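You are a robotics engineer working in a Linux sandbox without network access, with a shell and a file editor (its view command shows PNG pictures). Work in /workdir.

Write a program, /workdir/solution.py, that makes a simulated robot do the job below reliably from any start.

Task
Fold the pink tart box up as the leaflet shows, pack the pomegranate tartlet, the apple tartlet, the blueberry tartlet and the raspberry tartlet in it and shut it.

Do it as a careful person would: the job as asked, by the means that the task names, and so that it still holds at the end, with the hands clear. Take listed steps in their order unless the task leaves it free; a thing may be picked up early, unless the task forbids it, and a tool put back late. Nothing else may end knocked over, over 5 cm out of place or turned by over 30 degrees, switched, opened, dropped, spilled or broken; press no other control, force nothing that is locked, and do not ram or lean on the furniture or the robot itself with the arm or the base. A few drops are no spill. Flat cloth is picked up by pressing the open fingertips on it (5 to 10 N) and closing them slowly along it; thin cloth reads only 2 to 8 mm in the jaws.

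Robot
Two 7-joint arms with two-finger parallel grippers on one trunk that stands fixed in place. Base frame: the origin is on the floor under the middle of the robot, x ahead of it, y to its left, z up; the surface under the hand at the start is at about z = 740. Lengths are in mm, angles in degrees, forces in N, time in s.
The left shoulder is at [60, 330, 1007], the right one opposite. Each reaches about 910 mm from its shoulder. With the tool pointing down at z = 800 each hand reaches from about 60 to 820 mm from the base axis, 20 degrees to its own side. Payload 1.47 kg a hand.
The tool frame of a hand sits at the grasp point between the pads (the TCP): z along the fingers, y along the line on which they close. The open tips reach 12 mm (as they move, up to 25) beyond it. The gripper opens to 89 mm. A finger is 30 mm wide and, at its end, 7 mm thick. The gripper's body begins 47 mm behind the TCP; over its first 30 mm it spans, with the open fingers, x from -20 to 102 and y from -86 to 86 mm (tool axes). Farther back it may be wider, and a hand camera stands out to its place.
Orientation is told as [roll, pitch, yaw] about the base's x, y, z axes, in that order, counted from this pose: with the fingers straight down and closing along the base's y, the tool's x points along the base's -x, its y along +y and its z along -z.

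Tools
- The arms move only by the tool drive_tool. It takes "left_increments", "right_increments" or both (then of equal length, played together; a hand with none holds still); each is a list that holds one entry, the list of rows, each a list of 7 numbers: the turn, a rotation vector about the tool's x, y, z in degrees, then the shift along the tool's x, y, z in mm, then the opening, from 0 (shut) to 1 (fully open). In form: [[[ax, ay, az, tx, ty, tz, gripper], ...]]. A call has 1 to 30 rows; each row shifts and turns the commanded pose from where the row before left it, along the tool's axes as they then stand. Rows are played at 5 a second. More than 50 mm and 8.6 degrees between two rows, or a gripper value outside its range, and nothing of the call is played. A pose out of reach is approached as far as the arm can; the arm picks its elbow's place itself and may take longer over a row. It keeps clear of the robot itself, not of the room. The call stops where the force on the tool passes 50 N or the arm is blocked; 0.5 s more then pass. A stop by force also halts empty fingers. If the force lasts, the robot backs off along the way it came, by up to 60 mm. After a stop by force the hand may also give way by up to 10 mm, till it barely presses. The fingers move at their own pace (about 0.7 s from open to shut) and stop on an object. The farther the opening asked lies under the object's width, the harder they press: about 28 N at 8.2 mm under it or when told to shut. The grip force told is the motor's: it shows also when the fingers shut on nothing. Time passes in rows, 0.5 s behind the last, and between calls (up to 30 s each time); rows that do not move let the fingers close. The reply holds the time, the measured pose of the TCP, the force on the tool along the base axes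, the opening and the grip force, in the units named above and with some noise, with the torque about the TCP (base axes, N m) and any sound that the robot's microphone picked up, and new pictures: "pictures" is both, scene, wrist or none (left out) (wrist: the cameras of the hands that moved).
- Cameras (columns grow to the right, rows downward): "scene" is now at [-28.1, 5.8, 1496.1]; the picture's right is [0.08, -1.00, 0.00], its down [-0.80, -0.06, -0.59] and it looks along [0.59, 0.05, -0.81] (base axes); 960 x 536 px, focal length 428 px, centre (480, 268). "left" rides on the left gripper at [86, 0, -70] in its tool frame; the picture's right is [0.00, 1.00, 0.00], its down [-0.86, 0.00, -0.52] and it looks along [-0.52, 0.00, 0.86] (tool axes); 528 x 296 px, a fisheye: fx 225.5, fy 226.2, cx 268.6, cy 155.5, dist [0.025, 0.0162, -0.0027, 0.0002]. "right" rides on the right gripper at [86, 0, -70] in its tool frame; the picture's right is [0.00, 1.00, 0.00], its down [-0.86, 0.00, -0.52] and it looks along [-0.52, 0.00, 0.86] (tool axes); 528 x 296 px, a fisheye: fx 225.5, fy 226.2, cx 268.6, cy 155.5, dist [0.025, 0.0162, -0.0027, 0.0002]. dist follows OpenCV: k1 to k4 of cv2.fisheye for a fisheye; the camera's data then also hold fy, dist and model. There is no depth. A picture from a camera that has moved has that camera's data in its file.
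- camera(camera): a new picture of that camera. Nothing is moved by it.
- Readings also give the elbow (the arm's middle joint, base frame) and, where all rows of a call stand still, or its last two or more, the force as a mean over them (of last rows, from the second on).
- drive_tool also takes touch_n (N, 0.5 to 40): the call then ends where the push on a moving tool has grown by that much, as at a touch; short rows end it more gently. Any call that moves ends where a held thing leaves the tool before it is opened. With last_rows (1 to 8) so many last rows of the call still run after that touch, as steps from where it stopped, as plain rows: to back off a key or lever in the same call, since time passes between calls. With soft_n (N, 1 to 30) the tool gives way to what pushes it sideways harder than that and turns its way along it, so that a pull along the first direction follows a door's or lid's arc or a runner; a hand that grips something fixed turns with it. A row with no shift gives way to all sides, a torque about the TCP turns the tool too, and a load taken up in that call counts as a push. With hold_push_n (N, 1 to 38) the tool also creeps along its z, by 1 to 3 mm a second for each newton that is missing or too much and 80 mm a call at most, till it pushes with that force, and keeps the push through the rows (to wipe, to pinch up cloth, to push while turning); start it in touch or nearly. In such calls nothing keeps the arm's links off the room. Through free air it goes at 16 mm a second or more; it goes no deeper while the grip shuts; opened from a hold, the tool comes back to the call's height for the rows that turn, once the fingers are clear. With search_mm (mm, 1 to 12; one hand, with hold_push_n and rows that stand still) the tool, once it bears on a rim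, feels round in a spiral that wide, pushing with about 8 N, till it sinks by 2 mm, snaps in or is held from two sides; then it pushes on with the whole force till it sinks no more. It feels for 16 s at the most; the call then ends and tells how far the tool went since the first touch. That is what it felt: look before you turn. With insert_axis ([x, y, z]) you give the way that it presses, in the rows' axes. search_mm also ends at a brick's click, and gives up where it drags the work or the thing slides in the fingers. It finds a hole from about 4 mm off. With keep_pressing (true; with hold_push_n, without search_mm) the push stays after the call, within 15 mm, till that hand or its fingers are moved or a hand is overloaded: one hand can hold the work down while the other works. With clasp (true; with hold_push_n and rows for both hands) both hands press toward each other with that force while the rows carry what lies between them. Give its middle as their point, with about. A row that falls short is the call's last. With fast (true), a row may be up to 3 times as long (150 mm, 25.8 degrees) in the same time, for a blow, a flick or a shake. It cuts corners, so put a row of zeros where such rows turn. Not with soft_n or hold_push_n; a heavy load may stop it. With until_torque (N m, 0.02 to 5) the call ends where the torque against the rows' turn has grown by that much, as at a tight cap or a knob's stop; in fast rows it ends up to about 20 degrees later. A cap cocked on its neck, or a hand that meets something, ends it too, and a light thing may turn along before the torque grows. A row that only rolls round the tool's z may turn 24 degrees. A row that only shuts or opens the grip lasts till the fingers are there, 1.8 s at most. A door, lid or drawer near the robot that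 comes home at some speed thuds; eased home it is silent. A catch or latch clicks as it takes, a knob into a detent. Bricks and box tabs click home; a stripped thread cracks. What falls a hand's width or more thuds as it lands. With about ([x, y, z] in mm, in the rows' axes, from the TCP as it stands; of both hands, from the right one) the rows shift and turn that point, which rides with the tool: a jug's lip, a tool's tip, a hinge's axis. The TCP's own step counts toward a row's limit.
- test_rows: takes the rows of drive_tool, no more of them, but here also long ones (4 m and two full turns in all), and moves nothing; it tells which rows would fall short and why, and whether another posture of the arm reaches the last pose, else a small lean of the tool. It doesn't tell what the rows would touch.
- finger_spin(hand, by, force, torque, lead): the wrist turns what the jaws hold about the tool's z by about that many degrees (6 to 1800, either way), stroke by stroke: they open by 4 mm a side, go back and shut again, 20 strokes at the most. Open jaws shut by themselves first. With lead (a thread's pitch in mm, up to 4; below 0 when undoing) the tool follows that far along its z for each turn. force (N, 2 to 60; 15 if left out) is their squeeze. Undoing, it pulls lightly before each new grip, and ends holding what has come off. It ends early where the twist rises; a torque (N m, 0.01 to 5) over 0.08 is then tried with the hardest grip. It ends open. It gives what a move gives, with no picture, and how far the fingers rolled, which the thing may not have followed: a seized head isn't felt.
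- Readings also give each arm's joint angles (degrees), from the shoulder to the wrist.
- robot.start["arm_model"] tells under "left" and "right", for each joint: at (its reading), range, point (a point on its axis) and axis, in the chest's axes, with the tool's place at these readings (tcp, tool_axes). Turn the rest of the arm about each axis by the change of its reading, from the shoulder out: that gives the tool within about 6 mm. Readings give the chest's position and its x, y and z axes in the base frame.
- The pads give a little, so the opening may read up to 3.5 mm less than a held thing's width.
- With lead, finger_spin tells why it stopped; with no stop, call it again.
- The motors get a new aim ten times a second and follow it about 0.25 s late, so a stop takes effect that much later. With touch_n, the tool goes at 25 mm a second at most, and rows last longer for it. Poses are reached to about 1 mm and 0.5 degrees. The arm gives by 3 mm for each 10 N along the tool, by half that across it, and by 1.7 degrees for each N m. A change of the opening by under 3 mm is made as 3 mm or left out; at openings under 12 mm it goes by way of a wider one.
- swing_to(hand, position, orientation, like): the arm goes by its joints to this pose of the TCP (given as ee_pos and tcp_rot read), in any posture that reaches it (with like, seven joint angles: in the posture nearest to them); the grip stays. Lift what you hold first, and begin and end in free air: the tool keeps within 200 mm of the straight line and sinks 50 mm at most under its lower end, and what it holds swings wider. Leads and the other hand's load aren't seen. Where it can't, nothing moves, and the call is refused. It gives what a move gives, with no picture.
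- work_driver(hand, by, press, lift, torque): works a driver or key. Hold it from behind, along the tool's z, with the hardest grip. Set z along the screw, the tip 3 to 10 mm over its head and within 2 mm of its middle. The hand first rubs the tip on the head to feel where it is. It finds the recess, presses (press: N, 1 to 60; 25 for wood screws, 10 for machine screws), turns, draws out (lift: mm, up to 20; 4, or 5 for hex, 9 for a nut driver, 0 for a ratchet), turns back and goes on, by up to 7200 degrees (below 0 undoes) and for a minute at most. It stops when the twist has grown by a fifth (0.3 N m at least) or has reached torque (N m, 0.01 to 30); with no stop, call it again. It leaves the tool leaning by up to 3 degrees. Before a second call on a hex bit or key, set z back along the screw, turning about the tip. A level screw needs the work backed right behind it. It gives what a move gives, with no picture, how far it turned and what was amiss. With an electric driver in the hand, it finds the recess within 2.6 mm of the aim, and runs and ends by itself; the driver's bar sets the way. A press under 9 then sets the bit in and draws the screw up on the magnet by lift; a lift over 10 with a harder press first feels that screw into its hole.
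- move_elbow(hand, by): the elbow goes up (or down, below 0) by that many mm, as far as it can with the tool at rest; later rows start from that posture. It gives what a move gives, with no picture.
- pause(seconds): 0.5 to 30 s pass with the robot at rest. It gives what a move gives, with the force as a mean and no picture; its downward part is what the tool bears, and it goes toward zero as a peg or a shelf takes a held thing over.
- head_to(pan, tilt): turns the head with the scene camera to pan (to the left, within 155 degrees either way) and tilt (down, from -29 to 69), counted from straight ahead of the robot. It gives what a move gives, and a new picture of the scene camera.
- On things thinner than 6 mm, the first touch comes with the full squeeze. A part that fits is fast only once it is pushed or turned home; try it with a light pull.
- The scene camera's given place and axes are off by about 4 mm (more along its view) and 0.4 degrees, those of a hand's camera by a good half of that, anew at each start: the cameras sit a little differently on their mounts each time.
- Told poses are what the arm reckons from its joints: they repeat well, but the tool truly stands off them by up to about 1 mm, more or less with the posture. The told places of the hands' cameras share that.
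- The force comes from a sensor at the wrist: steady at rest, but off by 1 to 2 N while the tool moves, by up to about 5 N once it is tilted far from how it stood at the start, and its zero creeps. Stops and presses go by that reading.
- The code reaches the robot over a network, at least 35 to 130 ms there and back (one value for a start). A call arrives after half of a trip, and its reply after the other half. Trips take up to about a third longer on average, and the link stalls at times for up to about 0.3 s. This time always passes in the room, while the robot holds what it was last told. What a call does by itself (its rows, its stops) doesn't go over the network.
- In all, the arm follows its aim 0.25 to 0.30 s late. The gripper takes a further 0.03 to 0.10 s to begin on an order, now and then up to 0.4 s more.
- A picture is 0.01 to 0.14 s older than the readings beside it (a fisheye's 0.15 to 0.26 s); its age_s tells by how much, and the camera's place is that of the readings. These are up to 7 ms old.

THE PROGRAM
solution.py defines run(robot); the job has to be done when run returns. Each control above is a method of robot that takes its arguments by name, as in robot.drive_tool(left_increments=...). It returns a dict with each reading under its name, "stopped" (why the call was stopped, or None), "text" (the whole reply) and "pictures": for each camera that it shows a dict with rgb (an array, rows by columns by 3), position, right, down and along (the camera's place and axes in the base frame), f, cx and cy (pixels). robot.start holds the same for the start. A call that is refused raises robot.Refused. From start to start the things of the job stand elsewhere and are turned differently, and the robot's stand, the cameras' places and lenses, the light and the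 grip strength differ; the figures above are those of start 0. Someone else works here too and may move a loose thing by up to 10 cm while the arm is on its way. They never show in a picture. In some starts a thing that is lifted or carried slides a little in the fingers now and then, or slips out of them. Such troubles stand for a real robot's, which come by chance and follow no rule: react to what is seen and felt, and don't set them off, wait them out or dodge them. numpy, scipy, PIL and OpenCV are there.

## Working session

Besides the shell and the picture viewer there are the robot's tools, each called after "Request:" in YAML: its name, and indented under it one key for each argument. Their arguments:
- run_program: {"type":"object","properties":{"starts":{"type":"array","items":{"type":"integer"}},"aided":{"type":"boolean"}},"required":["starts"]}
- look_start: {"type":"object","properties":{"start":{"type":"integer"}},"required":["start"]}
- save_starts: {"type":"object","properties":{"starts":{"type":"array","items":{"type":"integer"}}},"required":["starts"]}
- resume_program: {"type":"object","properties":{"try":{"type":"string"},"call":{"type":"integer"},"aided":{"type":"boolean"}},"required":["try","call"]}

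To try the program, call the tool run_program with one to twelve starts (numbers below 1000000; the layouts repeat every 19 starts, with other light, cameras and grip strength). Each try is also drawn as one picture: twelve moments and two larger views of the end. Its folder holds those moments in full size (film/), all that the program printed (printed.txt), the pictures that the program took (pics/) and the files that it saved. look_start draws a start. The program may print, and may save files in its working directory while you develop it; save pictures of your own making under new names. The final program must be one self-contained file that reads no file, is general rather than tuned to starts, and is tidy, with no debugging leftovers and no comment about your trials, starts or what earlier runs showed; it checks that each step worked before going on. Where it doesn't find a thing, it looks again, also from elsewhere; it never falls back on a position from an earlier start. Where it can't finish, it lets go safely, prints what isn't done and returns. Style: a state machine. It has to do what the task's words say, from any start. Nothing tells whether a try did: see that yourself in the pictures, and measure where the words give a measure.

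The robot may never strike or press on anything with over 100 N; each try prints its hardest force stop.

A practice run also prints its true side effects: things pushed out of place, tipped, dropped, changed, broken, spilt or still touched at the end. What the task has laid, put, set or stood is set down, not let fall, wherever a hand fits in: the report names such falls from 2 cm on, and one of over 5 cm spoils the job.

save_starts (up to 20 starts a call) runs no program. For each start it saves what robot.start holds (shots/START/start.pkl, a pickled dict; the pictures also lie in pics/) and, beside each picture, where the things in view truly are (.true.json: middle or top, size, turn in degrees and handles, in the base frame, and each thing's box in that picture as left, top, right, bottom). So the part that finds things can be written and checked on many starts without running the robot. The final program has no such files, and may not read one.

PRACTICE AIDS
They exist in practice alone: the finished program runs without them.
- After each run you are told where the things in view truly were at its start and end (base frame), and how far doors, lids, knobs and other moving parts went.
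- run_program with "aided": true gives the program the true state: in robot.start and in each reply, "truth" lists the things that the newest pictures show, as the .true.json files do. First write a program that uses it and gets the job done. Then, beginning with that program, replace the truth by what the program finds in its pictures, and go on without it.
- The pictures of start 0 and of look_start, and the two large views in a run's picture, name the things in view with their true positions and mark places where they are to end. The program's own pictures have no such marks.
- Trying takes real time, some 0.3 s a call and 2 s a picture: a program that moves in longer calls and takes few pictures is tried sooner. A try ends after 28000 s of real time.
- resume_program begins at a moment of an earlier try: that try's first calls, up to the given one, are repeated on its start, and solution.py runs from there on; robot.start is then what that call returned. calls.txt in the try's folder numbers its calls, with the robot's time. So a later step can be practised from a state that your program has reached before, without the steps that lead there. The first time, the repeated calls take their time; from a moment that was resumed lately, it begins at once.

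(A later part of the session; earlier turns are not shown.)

Request:
run_program:
  starts: [95,98,99,100,102,105,106,107,108,109,110,113]
  aided: true

```text
start 95: the program crashed; ended at 9 s after 4 calls; force stops 0; side effects: none; picture: runs/026_start95/film.png
truly, at the start (base frame, mm): pink tart box middle [473.0, -86.0, 741.0], turned -3.0 degrees; pomegranate tartlet middle [685.0, 151.0, 761.0], turned -86.0 degrees; pink tart box inside top [473.0, -84.0, 743.0], turned -3.0 degrees; apple tartlet middle [692.0, 59.0, 761.0], turned -46.0 degrees; blueberry tartlet middle [699.0, -32.0, 761.0], turned -6.0 degrees; raspberry tartlet middle [706.0, -124.0, 761.0], turned 34.0 degrees; lolly stand base middle [520.0, 645.0, 754.0], turned -90.0 degrees; yellow lolly mould middle [475.0, 842.0, 784.0], turned -90.0 degrees; mould plate middle [640.0, 645.0, 757.0], turned -90.0 degrees; green lolly mould middle [575.0, 842.0, 784.0], turned -90.0 degrees; pink tart box front wall middle [466.0, -203.0, 741.0], turned to -0.0 degrees (shut 90.0, open 0.0); pink tart box wall top middle [465.0, -232.0, 741.0], turned to -0.0 degrees (shut 90.0, open 0.0); pink tart box left front ear middle [354.0, -197.0, 741.0], turned to -0.0 degrees (shut 90.0, open 0.0); plate rest middle [640.0, 645.0, 747.0], turned -90.0 degrees; pink tart box inner wall middle [463.0, -260.0, 741.0], turned to 0.0 degrees (shut 90.0, open 0.0); stand post middle [570.0, 450.0, 793.0], turned -90.0 degrees
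truly, at the end (base frame, mm): pink tart box middle [473.0, -86.0, 741.0], turned -3.0 degrees; pomegranate tartlet middle [685.0, 151.0, 761.0], turned -86.0 degrees; pink tart box inside top [473.0, -84.0, 743.0], turned -3.0 degrees; apple tartlet middle [692.0, 59.0, 761.0], turned -46.0 degrees; blueberry tartlet middle [699.0, -32.0, 761.0], turned -6.0 degrees; raspberry tartlet middle [706.0, -124.0, 761.0], turned 34.0 degrees; lolly stick middle [570.0, 405.0, 795.0], turned -90.0 degrees; lolly stick middle [570.0, 360.0, 795.0], turned -90.0 degrees; stand post middle [570.0, 450.0, 793.0], turned -90.0 degrees; lolly stick middle [620.0, 405.0, 795.0], turned -90.0 degrees; lolly stick middle [620.0, 360.0, 795.0], turned -90.0 degrees; yellow mould lid middle [488.0, 372.0, 750.0], turned -90.0 degrees; blue mould lid middle [488.0, 450.0, 750.0], turned -90.0 degrees; stand post middle [620.0, 450.0, 793.0], turned -90.0 degrees; red mould lid middle [410.0, 372.0, 750.0], turned -90.0 degrees; green mould lid middle [410.0, 450.0, 750.0], turned -90.0 degrees
truly, parts that move: pink tart box front wall turns from 90 (shut) to 0 (open) degrees: -0 at the start, -0 to -0 on the way, -0 at the end; pink tart box wall top turns from 90 (shut) to 0 (open) degrees: -0 at the start, -0 to -0 on the way, -0 at the end; pink tart box left front ear turns from 90 (shut) to 0 (open) degrees: -0 at the start, -0 to -0 on the way, -0 at the end; pink tart box inner wall turns from 90 (shut) to 0 (open) degrees: 0 at the start, 0 to 0 on the way, 0 at the end
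Traceback (most recent call last):
  File "solution.py", line 241, in run
    pics = [('scene', A.picture('scene'), dict(TRUTH))]
                      ~~~~~~~~~^^^^^^^^^
  File "solution.py", line 195, in picture
    return self.call('camera', camera=camera)['pictures'][camera]
           ~~~~~~~~~^^^^^^^^^^^^^^^^^^^^^^^^^
  File "solution.py", line 215, in _logged
    rep = _call(self, control, **arguments); _note(rep)
                                             ~~~~~^^^^^
  File "solution.py", line 209, in _note
    for x in (t['things'] if isinstance(t, dict) else t): TRUTH[x['name']] = dict(x, at=rep['clock'])
                                                                                        ~~~^^^^^^^^^
KeyError: 'clock'

start 98: the program crashed; ended at 9 s after 4 calls; force stops 0; side effects: none; picture: runs/026_start98/film.png
truly, at the start (base frame, mm): pink tart box middle [475.0, -59.0, 741.0], turned 24.0 degrees; pomegranate tartlet middle [678.0, 7.0, 761.0], turned -85.0 degrees; pink tart box inside top [474.0, -57.0, 743.0], turned 24.0 degrees; apple tartlet middle [685.0, -84.0, 761.0], turned -45.0 degrees; blueberry tartlet middle [693.0, -176.0, 761.0], turned -5.0 degrees; raspberry tartlet middle [700.0, -268.0, 761.0], turned 35.0 degrees; pink tart box lid middle [383.0, 152.0, 741.0], turned to 0.0 degrees (shut 90.0, open 0.0); pink tart box right lid wing middle [475.0, 195.0, 741.0], turned to 0.0 degrees (shut 90.0, open 0.0); pink tart box back wall middle [428.0, 49.0, 741.0], turned to -0.0 degrees (shut 90.0, open 0.0); pink tart box right back ear middle [531.0, 93.0, 741.0], turned to 0.0 degrees (shut 90.0, open 0.0); pink tart box left lid wing middle [288.0, 114.0, 741.0], turned to 0.0 degrees (shut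 90.0, open 0.0); pink tart box lid flap middle [340.0, 250.0, 741.0], turned to 0.0 degrees (shut 90.0, open 0.0); pink tart box left back ear middle [325.0, 4.0, 741.0], turned to 0.0 degrees (shut 90.0, open 0.0); pink tart box left front ear middle [419.0, -211.0, 741.0], turned to -0.0 degrees (shut 90.0, open 0.0); pink tart box right side middle [578.0, -14.0, 741.0], turned to -0.0 degrees (shut 90.0, open 0.0); lolly stick middle [570.0, 360.0, 795.0], turned -90.0 degrees
truly, at the end (base frame, mm): pink tart box middle [475.0, -59.0, 741.0], turned 24.0 degrees; pomegranate tartlet middle [678.0, 7.0, 761.0], turned -85.0 degrees; pink tart box inside top [474.0, -57.0, 743.0], turned 24.0 degrees; apple tartlet middle [685.0, -84.0, 761.0], turned -45.0 degrees; blueberry tartlet middle [693.0, -176.0, 761.0], turned -5.0 degrees; raspberry tartlet middle [700.0, -268.0, 761.0], turned 35.0 degrees; lolly stick middle [570.0, 405.0, 795.0], turned -90.0 degrees; lolly stick middle [570.0, 360.0, 795.0], turned -90.0 degrees; stand post middle [570.0, 450.0, 793.0], turned -90.0 degrees; lolly stick middle [620.0, 405.0, 795.0], turned -90.0 degrees; lolly stick middle [620.0, 360.0, 795.0], turned -90.0 degrees; yellow mould lid middle [488.0, 372.0, 750.0], turned -90.0 degrees; blue mould lid middle [488.0, 450.0, 750.0], turned -90.0 degrees; stand post middle [620.0, 450.0, 793.0], turned -90.0 degrees; red mould lid middle [410.0, 372.0, 750.0], turned -90.0 degrees; green mould lid middle [410.0, 450.0, 750.0], turned -90.0 degrees
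truly, parts that move: pink tart box lid turns from 90 (shut) to 0 (open) degrees: 0 at the start, 0 to 0 on the way, 0 at the end; pink tart box right lid wing turns from 90 (shut) to 0 (open) degrees: 0 at the start, 0 to 0 on the way, 0 at the end; pink tart box back wall turns from 90 (shut) to 0 (open) degrees: -0 at the start, -0 to -0 on the way, -0 at the end; pink tart box right back ear turns from 90 (shut) to 0 (open) degrees: 0 at the start, 0 to 0 on the way, 0 at the end; pink tart box left lid wing turns from 90 (shut) to 0 (open) degrees: 0 at the start, 0 to 0 on the way, 0 at the end; pink tart box lid flap turns from 90 (shut) to 0 (open) degrees: 0 at the start, 0 to 0 on the way, 0 at the end; pink tart box left back ear turns from 90 (shut) to 0 (open) degrees: 0 at the start, 0 to 0 on the way, 0 at the end; pink tart box left front ear turns from 90 (shut) to 0 (open) degrees: -0 at the start, -0 to -0 on the way, -0 at the end
Traceback (most recent call last):
  File "solution.py", line 241, in run
    pics = [('scene', A.picture('scene'), dict(TRUTH))]
                      ~~~~~~~~~^^^^^^^^^
  File "solution.py", line 195, in picture
    return self.call('camera', camera=camera)['pictures'][camera]
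           ~~~~~~~~~^^^^^^^^^^^^^^^^^^^^^^^^^
  File "solution.py", line 215, in _logged
    rep = _call(self, control, **arguments); _note(rep)
                                             ~~~~~^^^^^
  File "solution.py", line 209, in _note
    for x in (t['things'] if isinstance(t, dict) else t): TRUTH[x['name']] = dict(x, at=rep['clock'])
                                                                                        ~~~^^^^^^^^^
KeyError: 'clock'

start 99: the program crashed; ended at 9 s after 4 calls; force stops 0; side effects: none; picture: runs/026_start99/film.png
truly, at the start (base frame, mm): pink tart box middle [450.0, 39.0, 741.0], turned 2.0 degrees; pomegranate tartlet middle [692.0, 4.0, 761.0], turned 91.0 degrees; pink tart box inside top [450.0, 41.0, 743.0], turned 2.0 degrees; apple tartlet middle [691.0, 96.0, 761.0], turned 131.0 degrees; blueberry tartlet middle [689.0, 188.0, 761.0], turned 171.0 degrees; raspberry tartlet middle [688.0, 280.0, 761.0], turned -149.0 degrees; pink tart box front wall middle [455.0, -78.0, 741.0], turned to -0.0 degrees (shut 90.0, open 0.0); pink tart box wall top middle [456.0, -107.0, 741.0], turned to -0.0 degrees (shut 90.0, open 0.0); pink tart box inner wall middle [457.0, -135.0, 741.0], turned to 0.0 degrees (shut 90.0, open 0.0); pink tart box left front ear middle [343.0, -83.0, 741.0], turned to -0.0 degrees (shut 90.0, open 0.0); pink tart box right front ear middle [567.0, -74.0, 741.0], turned to -0.0 degrees (shut 90.0, open 0.0); pink tart box left side middle [338.0, 35.0, 741.0], turned to 0.0 degrees (shut 90.0, open 0.0); pink tart box right side middle [562.0, 43.0, 741.0], turned to 0.0 degrees (shut 90.0, open 0.0); pink tart box lid middle [442.0, 268.0, 741.0], turned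 to 0.0 degrees (shut 90.0, open 0.0); pink tart box lid flap middle [437.0, 376.0, 741.0], turned to 0.0 degrees (shut 90.0, open 0.0); lolly stick middle [570.0, 460.0, 795.0], turned -90.0 degrees
truly, at the end (base frame, mm): pink tart box middle [450.0, 39.0, 741.0], turned 2.0 degrees; pomegranate tartlet middle [692.0, 4.0, 761.0], turned 91.0 degrees; pink tart box inside top [450.0, 41.0, 743.0], turned 2.0 degrees; apple tartlet middle [691.0, 96.0, 761.0], turned 131.0 degrees; blueberry tartlet middle [689.0, 188.0, 761.0], turned 171.0 degrees; raspberry tartlet middle [688.0, 280.0, 761.0], turned -149.0 degrees; lolly stick middle [570.0, 460.0, 795.0], turned -90.0 degrees; lolly stick middle [570.0, 505.0, 795.0], turned -90.0 degrees; lolly stick middle [620.0, 460.0, 795.0], turned -90.0 degrees; lolly stick middle [620.0, 505.0, 795.0], turned -90.0 degrees; yellow mould lid middle [488.0, 472.0, 750.0], turned -90.0 degrees; pink tart box lid flap middle [437.0, 376.0, 741.0], turned to 0.0 degrees (shut 90.0, open 0.0); red mould lid middle [410.0, 472.0, 750.0], turned -90.0 degrees; stand post middle [570.0, 550.0, 793.0], turned -90.0 degrees; pink tart box lid middle [442.0, 268.0, 741.0], turned to 0.0 degrees (shut 90.0, open 0.0); blue mould lid middle [488.0, 550.0, 750.0], turned -90.0 degrees
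truly, parts that move: pink tart box front wall turns from 90 (shut) to 0 (open) degrees: -0 at the start, -0 to -0 on the way, -0 at the end; pink tart box wall top turns from 90 (shut) to 0 (open) degrees: -0 at the start, -0 to -0 on the way, -0 at the end; pink tart box inner wall turns from 90 (shut) to 0 (open) degrees: 0 at the start, 0 to 0 on the way, 0 at the end; pink tart box left front ear turns from 90 (shut) to 0 (open) degrees: -0 at the start, -0 to -0 on the way, -0 at the end; pink tart box right front ear turns from 90 (shut) to 0 (open) degrees: -0 at the start, -0 to -0 on the way, -0 at the end; pink tart box left side turns from 90 (shut) to 0 (open) degrees: 0 at the start, 0 to 0 on the way, 0 at the end; pink tart box right side turns from 90 (shut) to 0 (open) degrees: 0 at the start, 0 to 0 on the way, 0 at the end; pink tart box lid turns from 90 (shut) to 0 (open) degrees: 0 at the start, 0 to 0 on the way, 0 at the end
Traceback (most recent call last):
  File "solution.py", line 241, in run
    pics = [('scene', A.picture('scene'), dict(TRUTH))]
                      ~~~~~~~~~^^^^^^^^^
  File "solution.py", line 195, in picture
    return self.call('camera', camera=camera)['pictures'][camera]
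           ~~~~~~~~~^^^^^^^^^^^^^^^^^^^^^^^^^
  File "solution.py", line 215, in _logged
    rep = _call(self, control, **arguments); _note(rep)
                                             ~~~~~^^^^^
  File "solution.py", line 209, in _note
    for x in (t['things'] if isinstance(t, dict) else t): TRUTH[x['name']] = dict(x, at=rep['clock'])
                                                                                        ~~~^^^^^^^^^
KeyError: 'clock'

start 100: the program crashed; ended at 9 s after 4 calls; force stops 0; side effects: none; picture: runs/026_start100/film.png
truly, at the start (base frame, mm): pink tart box middle [338.0, 87.0, 741.0], turned 3.0 degrees; pomegranate tartlet middle [570.0, 182.0, 761.0], turned -90.0 degrees; pink tart box inside top [338.0, 89.0, 743.0], turned 3.0 degrees; apple tartlet middle [570.0, 90.0, 761.0], turned -50.0 degrees; blueberry tartlet middle [569.0, -2.0, 761.0], turned -10.0 degrees; raspberry tartlet middle [568.0, -94.0, 761.0], turned 30.0 degrees; pink tart box right front ear middle [455.0, -25.0, 741.0], turned to -0.0 degrees (shut 90.0, open 0.0); pink tart box inner wall middle [346.0, -87.0, 741.0], turned to 0.0 degrees (shut 90.0, open 0.0); pink tart box wall top middle [345.0, -59.0, 741.0], turned to -0.0 degrees (shut 90.0, open 0.0); pink tart box right back ear middle [444.0, 209.0, 741.0], turned to 0.0 degrees (shut 90.0, open 0.0); pink tart box front wall middle [343.0, -30.0, 741.0], turned to -0.0 degrees (shut 90.0, open 0.0); pink tart box back wall middle [333.0, 205.0, 741.0], turned to -0.0 degrees (shut 90.0, open 0.0); pink tart box right lid wing middle [429.0, 324.0, 741.0], turned to 0.0 degrees (shut 90.0, open 0.0); tart board middle [569.0, 44.0, 744.0], turned -90.0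 degrees; pink tart box lid middle [327.0, 316.0, 741.0], turned to 0.0 degrees (shut 90.0, open 0.0); pink tart box right side middle [450.0, 93.0, 741.0], turned to 0.0 degrees (shut 90.0, open 0.0)
truly, at the end (base frame, mm): pink tart box middle [338.0, 87.0, 741.0], turned 3.0 degrees; pomegranate tartlet middle [570.0, 182.0, 761.0], turned -90.0 degrees; pink tart box inside top [338.0, 89.0, 743.0], turned 3.0 degrees; apple tartlet middle [570.0, 90.0, 761.0], turned -50.0 degrees; blueberry tartlet middle [569.0, -2.0, 761.0], turned -10.0 degrees; raspberry tartlet middle [568.0, -94.0, 761.0], turned 30.0 degrees; lolly stick middle [470.0, 510.0, 795.0], turned -90.0 degrees; lolly stick middle [520.0, 510.0, 795.0], turned -90.0 degrees; lolly stick middle [470.0, 555.0, 795.0], turned -90.0 degrees; lolly stick middle [520.0, 555.0, 795.0], turned -90.0 degrees; pink tart box right lid wing middle [429.0, 324.0, 741.0], turned to 0.0 degrees (shut 90.0, open 0.0); stand post middle [470.0, 600.0, 793.0], turned -90.0 degrees; stand post middle [520.0, 600.0, 793.0], turned -90.0 degrees; yellow mould lid middle [388.0, 522.0, 750.0], turned -90.0 degrees; drying block middle [495.0, 555.0, 753.0], turned -90.0 degrees; pink tart box lid flap middle [322.0, 424.0, 741.0], turned to 0.0 degrees (shut 90.0, open 0.0)
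truly, parts that move: pink tart box right front ear turns from 90 (shut) to 0 (open) degrees: -0 at the start, -0 to -0 on the way, -0 at the end; pink tart box inner wall turns from 90 (shut) to 0 (open) degrees: 0 at the start, 0 to 0 on the way, 0 at the end; pink tart box wall top turns from 90 (shut) to 0 (open) degrees: -0 at the start, -0 to -0 on the way, -0 at the end; pink tart box right back ear turns from 90 (shut) to 0 (open) degrees: 0 at the start, 0 to 0 on the way, 0 at the end; pink tart box front wall turns from 90 (shut) to 0 (open) degrees: -0 at the start, -0 to -0 on the way, -0 at the end; pink tart box back wall turns from 90 (shut) to 0 (open) degrees: -0 at the start, -0 to -0 on the way, -0 at the end; pink tart box right lid wing turns from 90 (shut) to 0 (open) degrees: 0 at the start, 0 to 0 on the way, 0 at the end; pink tart box lid turns from 90 (shut) to 0 (open) degrees: 0 at the start, 0 to 0 on the way, 0 at the end
Traceback (most recent call last):
  File "solution.py", line 241, in run
    pics = [('scene', A.picture('scene'), dict(TRUTH))]
                      ~~~~~~~~~^^^^^^^^^
  File "solution.py", line 195, in picture
    return self.call('camera', camera=camera)['pictures'][camera]
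           ~~~~~~~~~^^^^^^^^^^^^^^^^^^^^^^^^^
  File "solution.py", line 215, in _logged
    rep = _call(self, control, **arguments); _note(rep)
                                             ~~~~~^^^^^
  File "solution.py", line 209, in _note
    for x in (t['things'] if isinstance(t, dict) else t): TRUTH[x['name']] = dict(x, at=rep['clock'])
                                                                                        ~~~^^^^^^^^^
KeyError: 'clock'

start 102: the program crashed; ended at 8 s after 4 calls; force stops 0; side effects: none; picture: runs/026_start102/film.png
truly, at the start (base frame, mm): pink tart box middle [409.0, -185.0, 741.0], turned -5.0 degrees; pomegranate tartlet middle [598.0, -9.0, 761.0], turned -94.0 degrees; pink tart box inside top [409.0, -183.0, 743.0], turned -5.0 degrees; apple tartlet middle [592.0, -100.0, 761.0], turned -54.0 degrees; blueberry tartlet middle [587.0, -192.0, 761.0], turned -14.0 degrees; raspberry tartlet middle [581.0, -284.0, 761.0], turned 26.0 degrees; pink tart box lid middle [430.0, 43.0, 741.0], turned to 0.0 degrees (shut 90.0, open 0.0); pink tart box right lid wing middle [532.0, 37.0, 741.0], turned to 0.0 degrees (shut 90.0, open 0.0); pink tart box back wall middle [420.0, -68.0, 741.0], turned to -0.0 degrees (shut 90.0, open 0.0); pink tart box right back ear middle [531.0, -79.0, 741.0], turned to 0.0 degrees (shut 90.0, open 0.0); pink tart box lid flap middle [440.0, 150.0, 741.0], turned to 0.0 degrees (shut 90.0, open 0.0); pink tart box left lid wing middle [329.0, 56.0, 741.0], turned to 0.0 degrees (shut 90.0, open 0.0); pink tart box left back ear middle [308.0, -58.0, 741.0], turned to 0.0 degrees (shut 90.0, open 0.0); pink tart box front wall middle [398.0, -302.0, 741.0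], turned to -0.0 degrees (shut 90.0, open 0.0); pink tart box wall top middle [395.0, -331.0, 741.0], turned to -0.0 degrees (shut 90.0, open 0.0); tart board middle [590.0, -146.0, 744.0], turned -94.0 degrees
truly, at the end (base frame, mm): pink tart box middle [409.0, -185.0, 741.0], turned -5.0 degrees; pomegranate tartlet middle [598.0, -9.0, 761.0], turned -94.0 degrees; pink tart box inside top [409.0, -183.0, 743.0], turned -5.0 degrees; apple tartlet middle [592.0, -100.0, 761.0], turned -54.0 degrees; blueberry tartlet middle [587.0, -192.0, 761.0], turned -14.0 degrees; raspberry tartlet middle [581.0, -284.0, 761.0], turned 26.0 degrees; lolly stick middle [470.0, 355.0, 795.0], turned -90.0 degrees; lolly stick middle [520.0, 355.0, 795.0], turned -90.0 degrees; lolly stick middle [470.0, 310.0, 795.0], turned -90.0 degrees; stand post middle [470.0, 400.0, 793.0], turned -90.0 degrees; lolly stick middle [520.0, 310.0, 795.0], turned -90.0 degrees; stand post middle [520.0, 400.0, 793.0], turned -90.0 degrees; drying block middle [495.0, 355.0, 753.0], turned -90.0 degrees; blue mould lid middle [388.0, 400.0, 750.0], turned -90.0 degrees; yellow mould lid middle [388.0, 322.0, 750.0], turned -90.0 degrees; pink tart box inner wall middle [393.0, -359.0, 741.0], turned to 0.0 degrees (shut 90.0, open 0.0)
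truly, parts that move: pink tart box lid turns from 90 (shut) to 0 (open) degrees: 0 at the start, 0 to 0 on the way, 0 at the end; pink tart box right lid wing turns from 90 (shut) to 0 (open) degrees: 0 at the start, 0 to 0 on the way, 0 at the end; pink tart box back wall turns from 90 (shut) to 0 (open) degrees: -0 at the start, -0 to -0 on the way, -0 at the end; pink tart box right back ear turns from 90 (shut) to 0 (open) degrees: 0 at the start, 0 to 0 on the way, 0 at the end; pink tart box lid flap turns from 90 (shut) to 0 (open) degrees: 0 at the start, 0 to 0 on the way, 0 at the end; pink tart box left lid wing turns from 90 (shut) to 0 (open) degrees: 0 at the start, 0 to 0 on the way, 0 at the end; pink tart box left back ear turns from 90 (shut) to 0 (open) degrees: 0 at the start, 0 to 0 on the way, 0 at the end; pink tart box front wall turns from 90 (shut) to 0 (open) degrees: -0 at the start, -0 to -0 on the way, -0 at the end
Traceback (most recent call last):
  File "solution.py", line 241, in run
    pics = [('scene', A.picture('scene'), dict(TRUTH))]
                      ~~~~~~~~~^^^^^^^^^
  File "solution.py", line 195, in picture
    return self.call('camera', camera=camera)['pictures'][camera]
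           ~~~~~~~~~^^^^^^^^^^^^^^^^^^^^^^^^^
  File "solution.py", line 215, in _logged
    rep = _call(self, control, **arguments); _note(rep)
                                             ~~~~~^^^^^
  File "solution.py", line 209, in _note
    for x in (t['things'] if isinstance(t, dict) else t): TRUTH[x['name']] = dict(x, at=rep['clock'])
                                                                                        ~~~^^^^^^^^^
KeyError: 'clock'

start 105: the program crashed; ended at 9 s after 4 calls; force stops 0; side effects: none; picture: runs/026_start105/film.png
truly, at the start (base frame, mm): pink tart box middle [529.0, -48.0, 741.0], turned 20.0 degrees; pomegranate tartlet middle [737.0, 210.0, 761.0], turned -86.0 degrees; pink tart box inside top [529.0, -47.0, 743.0], turned 20.0 degrees; apple tartlet middle [744.0, 118.0, 761.0], turned -46.0 degrees; blueberry tartlet middle [750.0, 26.0, 761.0], turned -6.0 degrees; raspberry tartlet middle [756.0, -66.0, 761.0], turned 34.0 degrees; pink tart box lid middle [451.0, 167.0, 741.0], turned to 0.0 degrees (shut 90.0, open 0.0); pink tart box right lid wing middle [546.0, 205.0, 741.0], turned to 0.0 degrees (shut 90.0, open 0.0); pink tart box lid flap middle [415.0, 268.0, 741.0], turned to 0.0 degrees (shut 90.0, open 0.0); pink tart box left lid wing middle [354.0, 136.0, 741.0], turned to 0.0 degrees (shut 90.0, open 0.0); pink tart box back wall middle [489.0, 62.0, 741.0], turned to -0.0 degrees (shut 90.0, open 0.0); pink tart box right back ear middle [595.0, 100.0, 741.0], turned to 0.0 degrees (shut 90.0, open 0.0); pink tart box left back ear middle [384.0, 24.0, 741.0], turned to 0.0 degrees (shut 90.0, open 0.0); pink tart box left side middle [424.0, -86.0, 741.0], turned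 to 0.0 degrees (shut 90.0, open 0.0); lolly stick middle [620.0, 460.0, 795.0], turned -90.0 degrees; pink tart box left front ear middle [464.0, -197.0, 741.0], turned to -0.0 degrees (shut 90.0, open 0.0)
truly, at the end (base frame, mm): pink tart box middle [529.0, -48.0, 741.0], turned 20.0 degrees; pomegranate tartlet middle [737.0, 210.0, 761.0], turned -86.0 degrees; pink tart box inside top [529.0, -47.0, 743.0], turned 20.0 degrees; apple tartlet middle [744.0, 118.0, 761.0], turned -46.0 degrees; blueberry tartlet middle [750.0, 26.0, 761.0], turned -6.0 degrees; raspberry tartlet middle [756.0, -66.0, 761.0], turned 34.0 degrees; lolly stick middle [620.0, 460.0, 795.0], turned -90.0 degrees; lolly stick middle [620.0, 505.0, 795.0], turned -90.0 degrees; red mould lid middle [460.0, 472.0, 750.0], turned -90.0 degrees; yellow mould lid middle [538.0, 472.0, 750.0], turned -90.0 degrees; lolly stick middle [670.0, 460.0, 795.0], turned -90.0 degrees; lolly stick middle [670.0, 505.0, 795.0], turned -90.0 degrees; green mould lid middle [460.0, 550.0, 750.0], turned -90.0 degrees; stand post middle [620.0, 550.0, 793.0], turned -90.0 degrees; pink tart box lid flap middle [415.0, 268.0, 741.0], turned to 0.0 degrees (shut 90.0, open 0.0); blue mould lid middle [538.0, 550.0, 750.0], turned -90.0 degrees
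truly, parts that move: pink tart box lid turns from 90 (shut) to 0 (open) degrees: 0 at the start, 0 to 0 on the way, 0 at the end; pink tart box right lid wing turns from 90 (shut) to 0 (open) degrees: 0 at the start, 0 to 0 on the way, 0 at the end; pink tart box lid flap turns from 90 (shut) to 0 (open) degrees: 0 at the start, 0 to 0 on the way, 0 at the end; pink tart box left lid wing turns from 90 (shut) to 0 (open) degrees: 0 at the start, 0 to 0 on the way, 0 at the end; pink tart box back wall turns from 90 (shut) to 0 (open) degrees: -0 at the start, -0 to -0 on the way, -0 at the end; pink tart box right back ear turns from 90 (shut) to 0 (open) degrees: 0 at the start, 0 to 0 on the way, 0 at the end; pink tart box left back ear turns from 90 (shut) to 0 (open) degrees: 0 at the start, 0 to 0 on the way, 0 at the end; pink tart box left side turns from 90 (shut) to 0 (open) degrees: 0 at the start, 0 to 0 on the way, 0 at the end
Traceback (most recent call last):
  File "solution.py", line 241, in run
    pics = [('scene', A.picture('scene'), dict(TRUTH))]
                      ~~~~~~~~~^^^^^^^^^
  File "solution.py", line 195, in picture
    return self.call('camera', camera=camera)['pictures'][camera]
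           ~~~~~~~~~^^^^^^^^^^^^^^^^^^^^^^^^^
  File "solution.py", line 215, in _logged
    rep = _call(self, control, **arguments); _note(rep)
                                             ~~~~~^^^^^
  File "solution.py", line 209, in _note
    for x in (t['things'] if isinstance(t, dict) else t): TRUTH[x['name']] = dict(x, at=rep['clock'])
                                                                                        ~~~^^^^^^^^^
KeyError: 'clock'

start 106: the program crashed; ended at 9 s after 4 calls; force stops 0; side effects: none; picture: runs/026_start106/film.png
truly, at the start (base frame, mm): pink tart box middle [453.0, -52.0, 741.0], turned 30.0 degrees; pomegranate tartlet middle [679.0, 264.0, 761.0], turned -87.0 degrees; pink tart box inside top [453.0, -50.0, 743.0], turned 30.0 degrees; apple tartlet middle [683.0, 172.0, 761.0], turned -47.0 degrees; blueberry tartlet middle [687.0, 80.0, 761.0], turned -7.0 degrees; raspberry tartlet middle [692.0, -12.0, 761.0], turned 33.0 degrees; pink tart box front wall middle [512.0, -153.0, 741.0], turned to -0.0 degrees (shut 90.0, open 0.0); pink tart box left side middle [356.0, -107.0, 741.0], turned to 0.0 degrees (shut 90.0, open 0.0); pink tart box left front ear middle [415.0, -209.0, 741.0], turned to -0.0 degrees (shut 90.0, open 0.0); pink tart box right lid wing middle [426.0, 201.0, 741.0], turned to 0.0 degrees (shut 90.0, open 0.0); pink tart box wall top middle [526.0, -178.0, 741.0], turned to -0.0 degrees (shut 90.0, open 0.0); pink tart box inner wall middle [540.0, -203.0, 741.0], turned to -0.0 degrees (shut 90.0, open 0.0); pink tart box lid middle [339.0, 147.0, 741.0], turned to -0.0 degrees (shut 90.0, open 0.0); pink tart box right back ear middle [493.0, 105.0,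 741.0], turned to 0.0 degrees (shut 90.0, open 0.0); pink tart box right side middle [551.0, 4.0, 741.0], turned to -0.0 degrees (shut 90.0, open 0.0); pink tart box right front ear middle [609.0, -98.0, 741.0], turned to -0.0 degrees (shut 90.0, open 0.0)
truly, at the end (base frame, mm): pink tart box middle [453.0, -52.0, 741.0], turned 30.0 degrees; pomegranate tartlet middle [679.0, 264.0, 761.0], turned -87.0 degrees; pink tart box inside top [453.0, -50.0, 743.0], turned 30.0 degrees; apple tartlet middle [683.0, 172.0, 761.0], turned -47.0 degrees; blueberry tartlet middle [687.0, 80.0, 761.0], turned -7.0 degrees; raspberry tartlet middle [692.0, -12.0, 761.0], turned 33.0 degrees; lolly stick middle [570.0, 460.0, 795.0], turned -90.0 degrees; lolly stick middle [570.0, 505.0, 795.0], turned -90.0 degrees; lolly stick middle [620.0, 460.0, 795.0], turned -90.0 degrees; lolly stick middle [620.0, 505.0, 795.0], turned -90.0 degrees; yellow mould lid middle [488.0, 472.0, 750.0], turned -90.0 degrees; red mould lid middle [410.0, 472.0, 750.0], turned -90.0 degrees; stand post middle [570.0, 550.0, 793.0], turned -90.0 degrees; blue mould lid middle [488.0, 550.0, 750.0], turned -90.0 degrees; stand post middle [620.0, 550.0, 793.0], turned -90.0 degrees; drying block middle [595.0, 505.0, 753.0], turned -90.0 degrees
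truly, parts that move: pink tart box front wall turns from 90 (shut) to 0 (open) degrees: -0 at the start, -0 to -0 on the way, -0 at the end; pink tart box left side turns from 90 (shut) to 0 (open) degrees: 0 at the start, 0 to 0 on the way, 0 at the end; pink tart box left front ear turns from 90 (shut) to 0 (open) degrees: -0 at the start, -0 to -0 on the way, -0 at the end; pink tart box right lid wing turns from 90 (shut) to 0 (open) degrees: 0 at the start, 0 to 0 on the way, 0 at the end; pink tart box wall top turns from 90 (shut) to 0 (open) degrees: -0 at the start, -0 to -0 on the way, -0 at the end; pink tart box inner wall turns from 90 (shut) to 0 (open) degrees: -0 at the start, -0 to -0 on the way, -0 at the end; pink tart box lid turns from 90 (shut) to 0 (open) degrees: -0 at the start, -0 to -0 on the way, -0 at the end; pink tart box right back ear turns from 90 (shut) to 0 (open) degrees: 0 at the start, 0 to 0 on the way, 0 at the end
Traceback (most recent call last):
  File "solution.py", line 241, in run
    pics = [('scene', A.picture('scene'), dict(TRUTH))]
                      ~~~~~~~~~^^^^^^^^^
  File "solution.py", line 195, in picture
    return self.call('camera', camera=camera)['pictures'][camera]
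           ~~~~~~~~~^^^^^^^^^^^^^^^^^^^^^^^^^
  File "solution.py", line 215, in _logged
    rep = _call(self, control, **arguments); _note(rep)
                                             ~~~~~^^^^^
  File "solution.py", line 209, in _note
    for x in (t['things'] if isinstance(t, dict) else t): TRUTH[x['name']] = dict(x, at=rep['clock'])
                                                                                        ~~~^^^^^^^^^
KeyError: 'clock'

start 107: the program crashed; ended at 10 s after 4 calls; force stops 0; side effects: none; picture: runs/026_start107/film.png
truly, at the start (base frame, mm): pink tart box middle [363.0, -140.0, 741.0], turned 0.0 degrees; pomegranate tartlet middle [599.0, 0.0, 761.0], turned -91.0 degrees; pink tart box inside top [363.0, -138.0, 743.0], turned 0.0 degrees; apple tartlet middle [598.0, -92.0, 761.0], turned -51.0 degrees; blueberry tartlet middle [596.0, -184.0, 761.0], turned -11.0 degrees; raspberry tartlet middle [595.0, -276.0, 761.0], turned 29.0 degrees; pink tart box right front ear middle [476.0, -257.0, 741.0], turned to -0.0 degrees (shut 90.0, open 0.0); pink tart box inner wall middle [364.0, -315.0, 741.0], turned to 0.0 degrees (shut 90.0, open 0.0); pink tart box wall top middle [364.0, -286.0, 741.0], turned to -0.0 degrees (shut 90.0, open 0.0); pink tart box right back ear middle [475.0, -23.0, 741.0], turned to 0.0 degrees (shut 90.0, open 0.0); pink tart box front wall middle [364.0, -257.0, 741.0], turned to -0.0 degrees (shut 90.0, open 0.0); pink tart box right lid wing middle [465.0, 93.0, 741.0], turned to 0.0 degrees (shut 90.0, open 0.0); pink tart box back wall middle [363.0, -23.0, 741.0], turned to -0.0 degrees (shut 90.0, open 0.0); pink tart box lid middle [363.0, 89.0,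 741.0], turned to 0.0 degrees (shut 90.0, open 0.0); pink tart box right side middle [476.0, -140.0, 741.0], turned to 0.0 degrees (shut 90.0, open 0.0); pink tart box lid flap middle [363.0, 197.0, 741.0], turned to 0.0 degrees (shut 90.0, open 0.0)
truly, at the end (base frame, mm): pink tart box middle [363.0, -140.0, 741.0], turned 0.0 degrees; pomegranate tartlet middle [599.0, 0.0, 761.0], turned -91.0 degrees; pink tart box inside top [363.0, -138.0, 743.0], turned 0.0 degrees; apple tartlet middle [598.0, -92.0, 761.0], turned -51.0 degrees; blueberry tartlet middle [596.0, -184.0, 761.0], turned -11.0 degrees; raspberry tartlet middle [595.0, -276.0, 761.0], turned 29.0 degrees; lolly stick middle [470.0, 355.0, 795.0], turned -90.0 degrees; lolly stick middle [520.0, 355.0, 795.0], turned -90.0 degrees; stand post middle [470.0, 400.0, 793.0], turned -90.0 degrees; lolly stick middle [470.0, 310.0, 795.0], turned -90.0 degrees; stand post middle [520.0, 400.0, 793.0], turned -90.0 degrees; lolly stick middle [520.0, 310.0, 795.0], turned -90.0 degrees; drying block middle [495.0, 355.0, 753.0], turned -90.0 degrees; blue mould lid middle [388.0, 400.0, 750.0], turned -90.0 degrees; yellow mould lid middle [388.0, 322.0, 750.0], turned -90.0 degrees; green mould lid middle [310.0, 400.0, 750.0], turned -90.0 degrees
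truly, parts that move: pink tart box right front ear turns from 90 (shut) to 0 (open) degrees: -0 at the start, -0 to -0 on the way, -0 at the end; pink tart box inner wall turns from 90 (shut) to 0 (open) degrees: 0 at the start, 0 to 0 on the way, 0 at the end; pink tart box wall top turns from 90 (shut) to 0 (open) degrees: -0 at the start, -0 to -0 on the way, -0 at the end; pink tart box right back ear turns from 90 (shut) to 0 (open) degrees: 0 at the start, 0 to 0 on the way, 0 at the end; pink tart box front wall turns from 90 (shut) to 0 (open) degrees: -0 at the start, -0 to -0 on the way, -0 at the end; pink tart box right lid wing turns from 90 (shut) to 0 (open) degrees: 0 at the start, 0 to 0 on the way, 0 at the end; pink tart box back wall turns from 90 (shut) to 0 (open) degrees: -0 at the start, -0 to -0 on the way, -0 at the end; pink tart box lid turns from 90 (shut) to 0 (open) degrees: 0 at the start, 0 to 0 on the way, 0 at the end
Traceback (most recent call last):
  File "solution.py", line 241, in run
    pics = [('scene', A.picture('scene'), dict(TRUTH))]
                      ~~~~~~~~~^^^^^^^^^
  File "solution.py", line 195, in picture
    return self.call('camera', camera=camera)['pictures'][camera]
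           ~~~~~~~~~^^^^^^^^^^^^^^^^^^^^^^^^^
  File "solution.py", line 215, in _logged
    rep = _call(self, control, **arguments); _note(rep)
                                             ~~~~~^^^^^
  File "solution.py", line 209, in _note
    for x in (t['things'] if isinstance(t, dict) else t): TRUTH[x['name']] = dict(x, at=rep['clock'])
                                                                                        ~~~^^^^^^^^^
KeyError: 'clock'

start 108: the program crashed; ended at 9 s after 4 calls; force stops 0; side effects: none; picture: runs/026_start108/film.png
truly, at the start (base frame, mm): pink tart box middle [440.0, -36.0, 741.0], turned 17.0 degrees; pomegranate tartlet middle [687.0, 85.0, 761.0], turned -92.0 degrees; pink tart box inside top [440.0, -34.0, 743.0], turned 17.0 degrees; apple tartlet middle [684.0, -7.0, 761.0], turned -52.0 degrees; blueberry tartlet middle [681.0, -99.0, 761.0], turned -12.0 degrees; raspberry tartlet middle [677.0, -191.0, 761.0], turned 28.0 degrees; pink tart box right lid wing middle [468.0, 217.0, 741.0], turned to 0.0 degrees (shut 90.0, open 0.0); pink tart box right back ear middle [512.0, 109.0, 741.0], turned to 0.0 degrees (shut 90.0, open 0.0); pink tart box lid middle [372.0, 183.0, 741.0], turned to -0.0 degrees (shut 90.0, open 0.0); pink tart box back wall middle [405.0, 76.0, 741.0], turned to -0.0 degrees (shut 90.0, open 0.0); pink tart box left front ear middle [368.0, -181.0, 741.0], turned to -0.0 degrees (shut 90.0, open 0.0); lolly stick middle [570.0, 410.0, 795.0], turned -90.0 degrees; pink tart box wall top middle [484.0, -175.0, 741.0], turned to -0.0 degrees (shut 90.0, open 0.0); pink tart box lid flap middle [339.0, 285.0, 741.0], turned to 0.0 degrees (shut 90.0,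 open 0.0); pink tart box inner wall middle [492.0, -202.0, 741.0], turned to -0.0 degrees (shut 90.0, open 0.0); pink tart box front wall middle [475.0, -148.0, 741.0], turned to -0.0 degrees (shut 90.0, open 0.0)
truly, at the end (base frame, mm): pink tart box middle [440.0, -36.0, 741.0], turned 17.0 degrees; pomegranate tartlet middle [687.0, 85.0, 761.0], turned -92.0 degrees; pink tart box inside top [440.0, -34.0, 743.0], turned 17.0 degrees; apple tartlet middle [684.0, -7.0, 761.0], turned -52.0 degrees; blueberry tartlet middle [681.0, -99.0, 761.0], turned -12.0 degrees; raspberry tartlet middle [677.0, -191.0, 761.0], turned 28.0 degrees; lolly stick middle [570.0, 410.0, 795.0], turned -90.0 degrees; lolly stick middle [570.0, 455.0, 795.0], turned -90.0 degrees; lolly stick middle [620.0, 410.0, 795.0], turned -90.0 degrees; lolly stick middle [620.0, 455.0, 795.0], turned -90.0 degrees; stand post middle [570.0, 500.0, 793.0], turned -90.0 degrees; yellow mould lid middle [488.0, 422.0, 750.0], turned -90.0 degrees; red mould lid middle [410.0, 422.0, 750.0], turned -90.0 degrees; blue mould lid middle [488.0, 500.0, 750.0], turned -90.0 degrees; stand post middle [620.0, 500.0, 793.0], turned -90.0 degrees; green mould lid middle [410.0, 500.0, 750.0], turned -90.0 degrees
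truly, parts that move: pink tart box right lid wing turns from 90 (shut) to 0 (open) degrees: 0 at the start, 0 to 0 on the way, 0 at the end; pink tart box right back ear turns from 90 (shut) to 0 (open) degrees: 0 at the start, 0 to 0 on the way, 0 at the end; pink tart box lid turns from 90 (shut) to 0 (open) degrees: -0 at the start, -0 to -0 on the way, -0 at the end; pink tart box back wall turns from 90 (shut) to 0 (open) degrees: -0 at the start, -0 to -0 on the way, -0 at the end; pink tart box left front ear turns from 90 (shut) to 0 (open) degrees: -0 at the start, -0 to -0 on the way, -0 at the end; pink tart box wall top turns from 90 (shut) to 0 (open) degrees: -0 at the start, -0 to -0 on the way, -0 at the end; pink tart box lid flap turns from 90 (shut) to 0 (open) degrees: 0 at the start, 0 to 0 on the way, 0 at the end; pink tart box inner wall turns from 90 (shut) to 0 (open) degrees: -0 at the start, -0 to -0 on the way, -0 at the end
Traceback (most recent call last):
  File "solution.py", line 241, in run
    pics = [('scene', A.picture('scene'), dict(TRUTH))]
                      ~~~~~~~~~^^^^^^^^^
  File "solution.py", line 195, in picture
    return self.call('camera', camera=camera)['pictures'][camera]
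           ~~~~~~~~~^^^^^^^^^^^^^^^^^^^^^^^^^
  File "solution.py", line 215, in _logged
    rep = _call(self, control, **arguments); _note(rep)
                                             ~~~~~^^^^^
  File "solution.py", line 209, in _note
    for x in (t['things'] if isinstance(t, dict) else t): TRUTH[x['name']] = dict(x, at=rep['clock'])
                                                                                        ~~~^^^^^^^^^
KeyError: 'clock'

start 109: the program crashed; ended at 9 s after 4 calls; force stops 0; side effects: none; picture: runs/026_start109/film.png
truly, at the start (base frame, mm): pink tart box middle [477.0, -178.0, 741.0], turned 18.0 degrees; pomegranate tartlet middle [677.0, 59.0, 761.0], turned -86.0 degrees; pink tart box inside top [476.0, -176.0, 743.0], turned 18.0 degrees; apple tartlet middle [684.0, -33.0, 761.0], turned -46.0 degrees; blueberry tartlet middle [691.0, -125.0, 761.0], turned -6.0 degrees; raspberry tartlet middle [698.0, -216.0, 761.0], turned 34.0 degrees; pink tart box left side middle [370.0, -213.0, 741.0], turned to 0.0 degrees (shut 90.0, open 0.0); pink tart box right lid wing middle [500.0, 75.0, 741.0], turned to 0.0 degrees (shut 90.0, open 0.0); pink tart box lid middle [405.0, 40.0, 741.0], turned to 0.0 degrees (shut 90.0, open 0.0); pink tart box lid flap middle [371.0, 142.0, 741.0], turned to 0.0 degrees (shut 90.0, open 0.0); pink tart box left front ear middle [407.0, -324.0, 741.0], turned to -0.0 degrees (shut 90.0, open 0.0); pink tart box front wall middle [513.0, -289.0, 741.0], turned to -0.0 degrees (shut 90.0, open 0.0); pink tart box left back ear middle [334.0, -102.0, 741.0], turned to 0.0 degrees (shut 90.0, open 0.0); pink tart box wall top middle [522.0, -316.0, 741.0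], turned to -0.0 degrees (shut 90.0, open 0.0); pink tart box back wall middle [440.0, -66.0, 741.0], turned to -0.0 degrees (shut 90.0, open 0.0); pink tart box inner wall middle [531.0, -343.0, 741.0], turned to -0.0 degrees (shut 90.0, open 0.0)
truly, at the end (base frame, mm): pink tart box middle [477.0, -178.0, 741.0], turned 18.0 degrees; pomegranate tartlet middle [677.0, 59.0, 761.0], turned -86.0 degrees; pink tart box inside top [476.0, -176.0, 743.0], turned 18.0 degrees; apple tartlet middle [684.0, -33.0, 761.0], turned -46.0 degrees; blueberry tartlet middle [691.0, -125.0, 761.0], turned -6.0 degrees; raspberry tartlet middle [698.0, -216.0, 761.0], turned 34.0 degrees; lolly stick middle [570.0, 405.0, 795.0], turned -90.0 degrees; lolly stick middle [570.0, 360.0, 795.0], turned -90.0 degrees; stand post middle [570.0, 450.0, 793.0], turned -90.0 degrees; lolly stick middle [620.0, 405.0, 795.0], turned -90.0 degrees; lolly stick middle [620.0, 360.0, 795.0], turned -90.0 degrees; yellow mould lid middle [488.0, 372.0, 750.0], turned -90.0 degrees; blue mould lid middle [488.0, 450.0, 750.0], turned -90.0 degrees; stand post middle [620.0, 450.0, 793.0], turned -90.0 degrees; red mould lid middle [410.0, 372.0, 750.0], turned -90.0 degrees; green mould lid middle [410.0, 450.0, 750.0], turned -90.0 degrees
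truly, parts that move: pink tart box left side turns from 90 (shut) to 0 (open) degrees: 0 at the start, 0 to 0 on the way, 0 at the end; pink tart box right lid wing turns from 90 (shut) to 0 (open) degrees: 0 at the start, 0 to 0 on the way, 0 at the end; pink tart box lid turns from 90 (shut) to 0 (open) degrees: 0 at the start, 0 to 0 on the way, 0 at the end; pink tart box lid flap turns from 90 (shut) to 0 (open) degrees: 0 at the start, 0 to 0 on the way, 0 at the end; pink tart box left front ear turns from 90 (shut) to 0 (open) degrees: -0 at the start, -0 to -0 on the way, -0 at the end; pink tart box front wall turns from 90 (shut) to 0 (open) degrees: -0 at the start, -0 to -0 on the way, -0 at the end; pink tart box left back ear turns from 90 (shut) to 0 (open) degrees: 0 at the start, 0 to 0 on the way, 0 at the end; pink tart box wall top turns from 90 (shut) to 0 (open) degrees: -0 at the start, -0 to -0 on the way, -0 at the end
Traceback (most recent call last):
  File "solution.py", line 241, in run
    pics = [('scene', A.picture('scene'), dict(TRUTH))]
                      ~~~~~~~~~^^^^^^^^^
  File "solution.py", line 195, in picture
    return self.call('camera', camera=camera)['pictures'][camera]
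           ~~~~~~~~~^^^^^^^^^^^^^^^^^^^^^^^^^
  File "solution.py", line 215, in _logged
    rep = _call(self, control, **arguments); _note(rep)
                                             ~~~~~^^^^^
  File "solution.py", line 209, in _note
    for x in (t['things'] if isinstance(t, dict) else t): TRUTH[x['name']] = dict(x, at=rep['clock'])
                                                                                        ~~~^^^^^^^^^
KeyError: 'clock'

start 110: the program crashed; ended at 9 s after 4 calls; force stops 0; side effects: none; picture: runs/026_start110/film.png
truly, at the start (base frame, mm): pink tart box middle [397.0, -37.0, 741.0], turned -1.0 degrees; pomegranate tartlet middle [595.0, 287.0, 761.0], turned -93.0 degrees; pink tart box inside top [397.0, -35.0, 743.0], turned -1.0 degrees; apple tartlet middle [591.0, 195.0, 761.0], turned -53.0 degrees; blueberry tartlet middle [587.0, 103.0, 761.0], turned -13.0 degrees; raspberry tartlet middle [582.0, 11.0, 761.0], turned 27.0 degrees; pink tart box lid flap middle [402.0, 300.0, 741.0], turned to 0.0 degrees (shut 90.0, open 0.0); pink tart box right lid wing middle [502.0, 194.0, 741.0], turned to 0.0 degrees (shut 90.0, open 0.0); pink tart box lid middle [400.0, 192.0, 741.0], turned to 0.0 degrees (shut 90.0, open 0.0); lolly stick middle [470.0, 510.0, 795.0], turned -90.0 degrees; lolly stick middle [520.0, 510.0, 795.0], turned -90.0 degrees; pink tart box front wall middle [396.0, -154.0, 741.0], turned to -0.0 degrees (shut 90.0, open 0.0); pink tart box wall top middle [395.0, -183.0, 741.0], turned to -0.0 degrees (shut 90.0, open 0.0); tart board middle [589.0, 149.0, 744.0], turned -93.0 degrees; pink tart box inner wall middle [395.0, -212.0, 741.0], turned to -0.0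 degrees (shut 90.0, open 0.0); pink tart box right front ear middle [508.0, -156.0, 741.0], turned to -0.0 degrees (shut 90.0, open 0.0)
truly, at the end (base frame, mm): pink tart box middle [397.0, -37.0, 741.0], turned -1.0 degrees; pomegranate tartlet middle [595.0, 287.0, 761.0], turned -93.0 degrees; pink tart box inside top [397.0, -35.0, 743.0], turned -1.0 degrees; apple tartlet middle [591.0, 195.0, 761.0], turned -53.0 degrees; blueberry tartlet middle [587.0, 103.0, 761.0], turned -13.0 degrees; raspberry tartlet middle [582.0, 11.0, 761.0], turned 27.0 degrees; lolly stick middle [470.0, 510.0, 795.0], turned -90.0 degrees; lolly stick middle [520.0, 510.0, 795.0], turned -90.0 degrees; lolly stick middle [470.0, 555.0, 795.0], turned -90.0 degrees; lolly stick middle [520.0, 555.0, 795.0], turned -90.0 degrees; stand post middle [470.0, 600.0, 793.0], turned -90.0 degrees; pink tart box lid flap middle [402.0, 300.0, 741.0], turned to 0.0 degrees (shut 90.0, open 0.0); stand post middle [520.0, 600.0, 793.0], turned -90.0 degrees; yellow mould lid middle [388.0, 522.0, 750.0], turned -90.0 degrees; drying block middle [495.0, 555.0, 753.0], turned -90.0 degrees; red mould lid middle [310.0, 522.0, 750.0], turned -90.0 degrees
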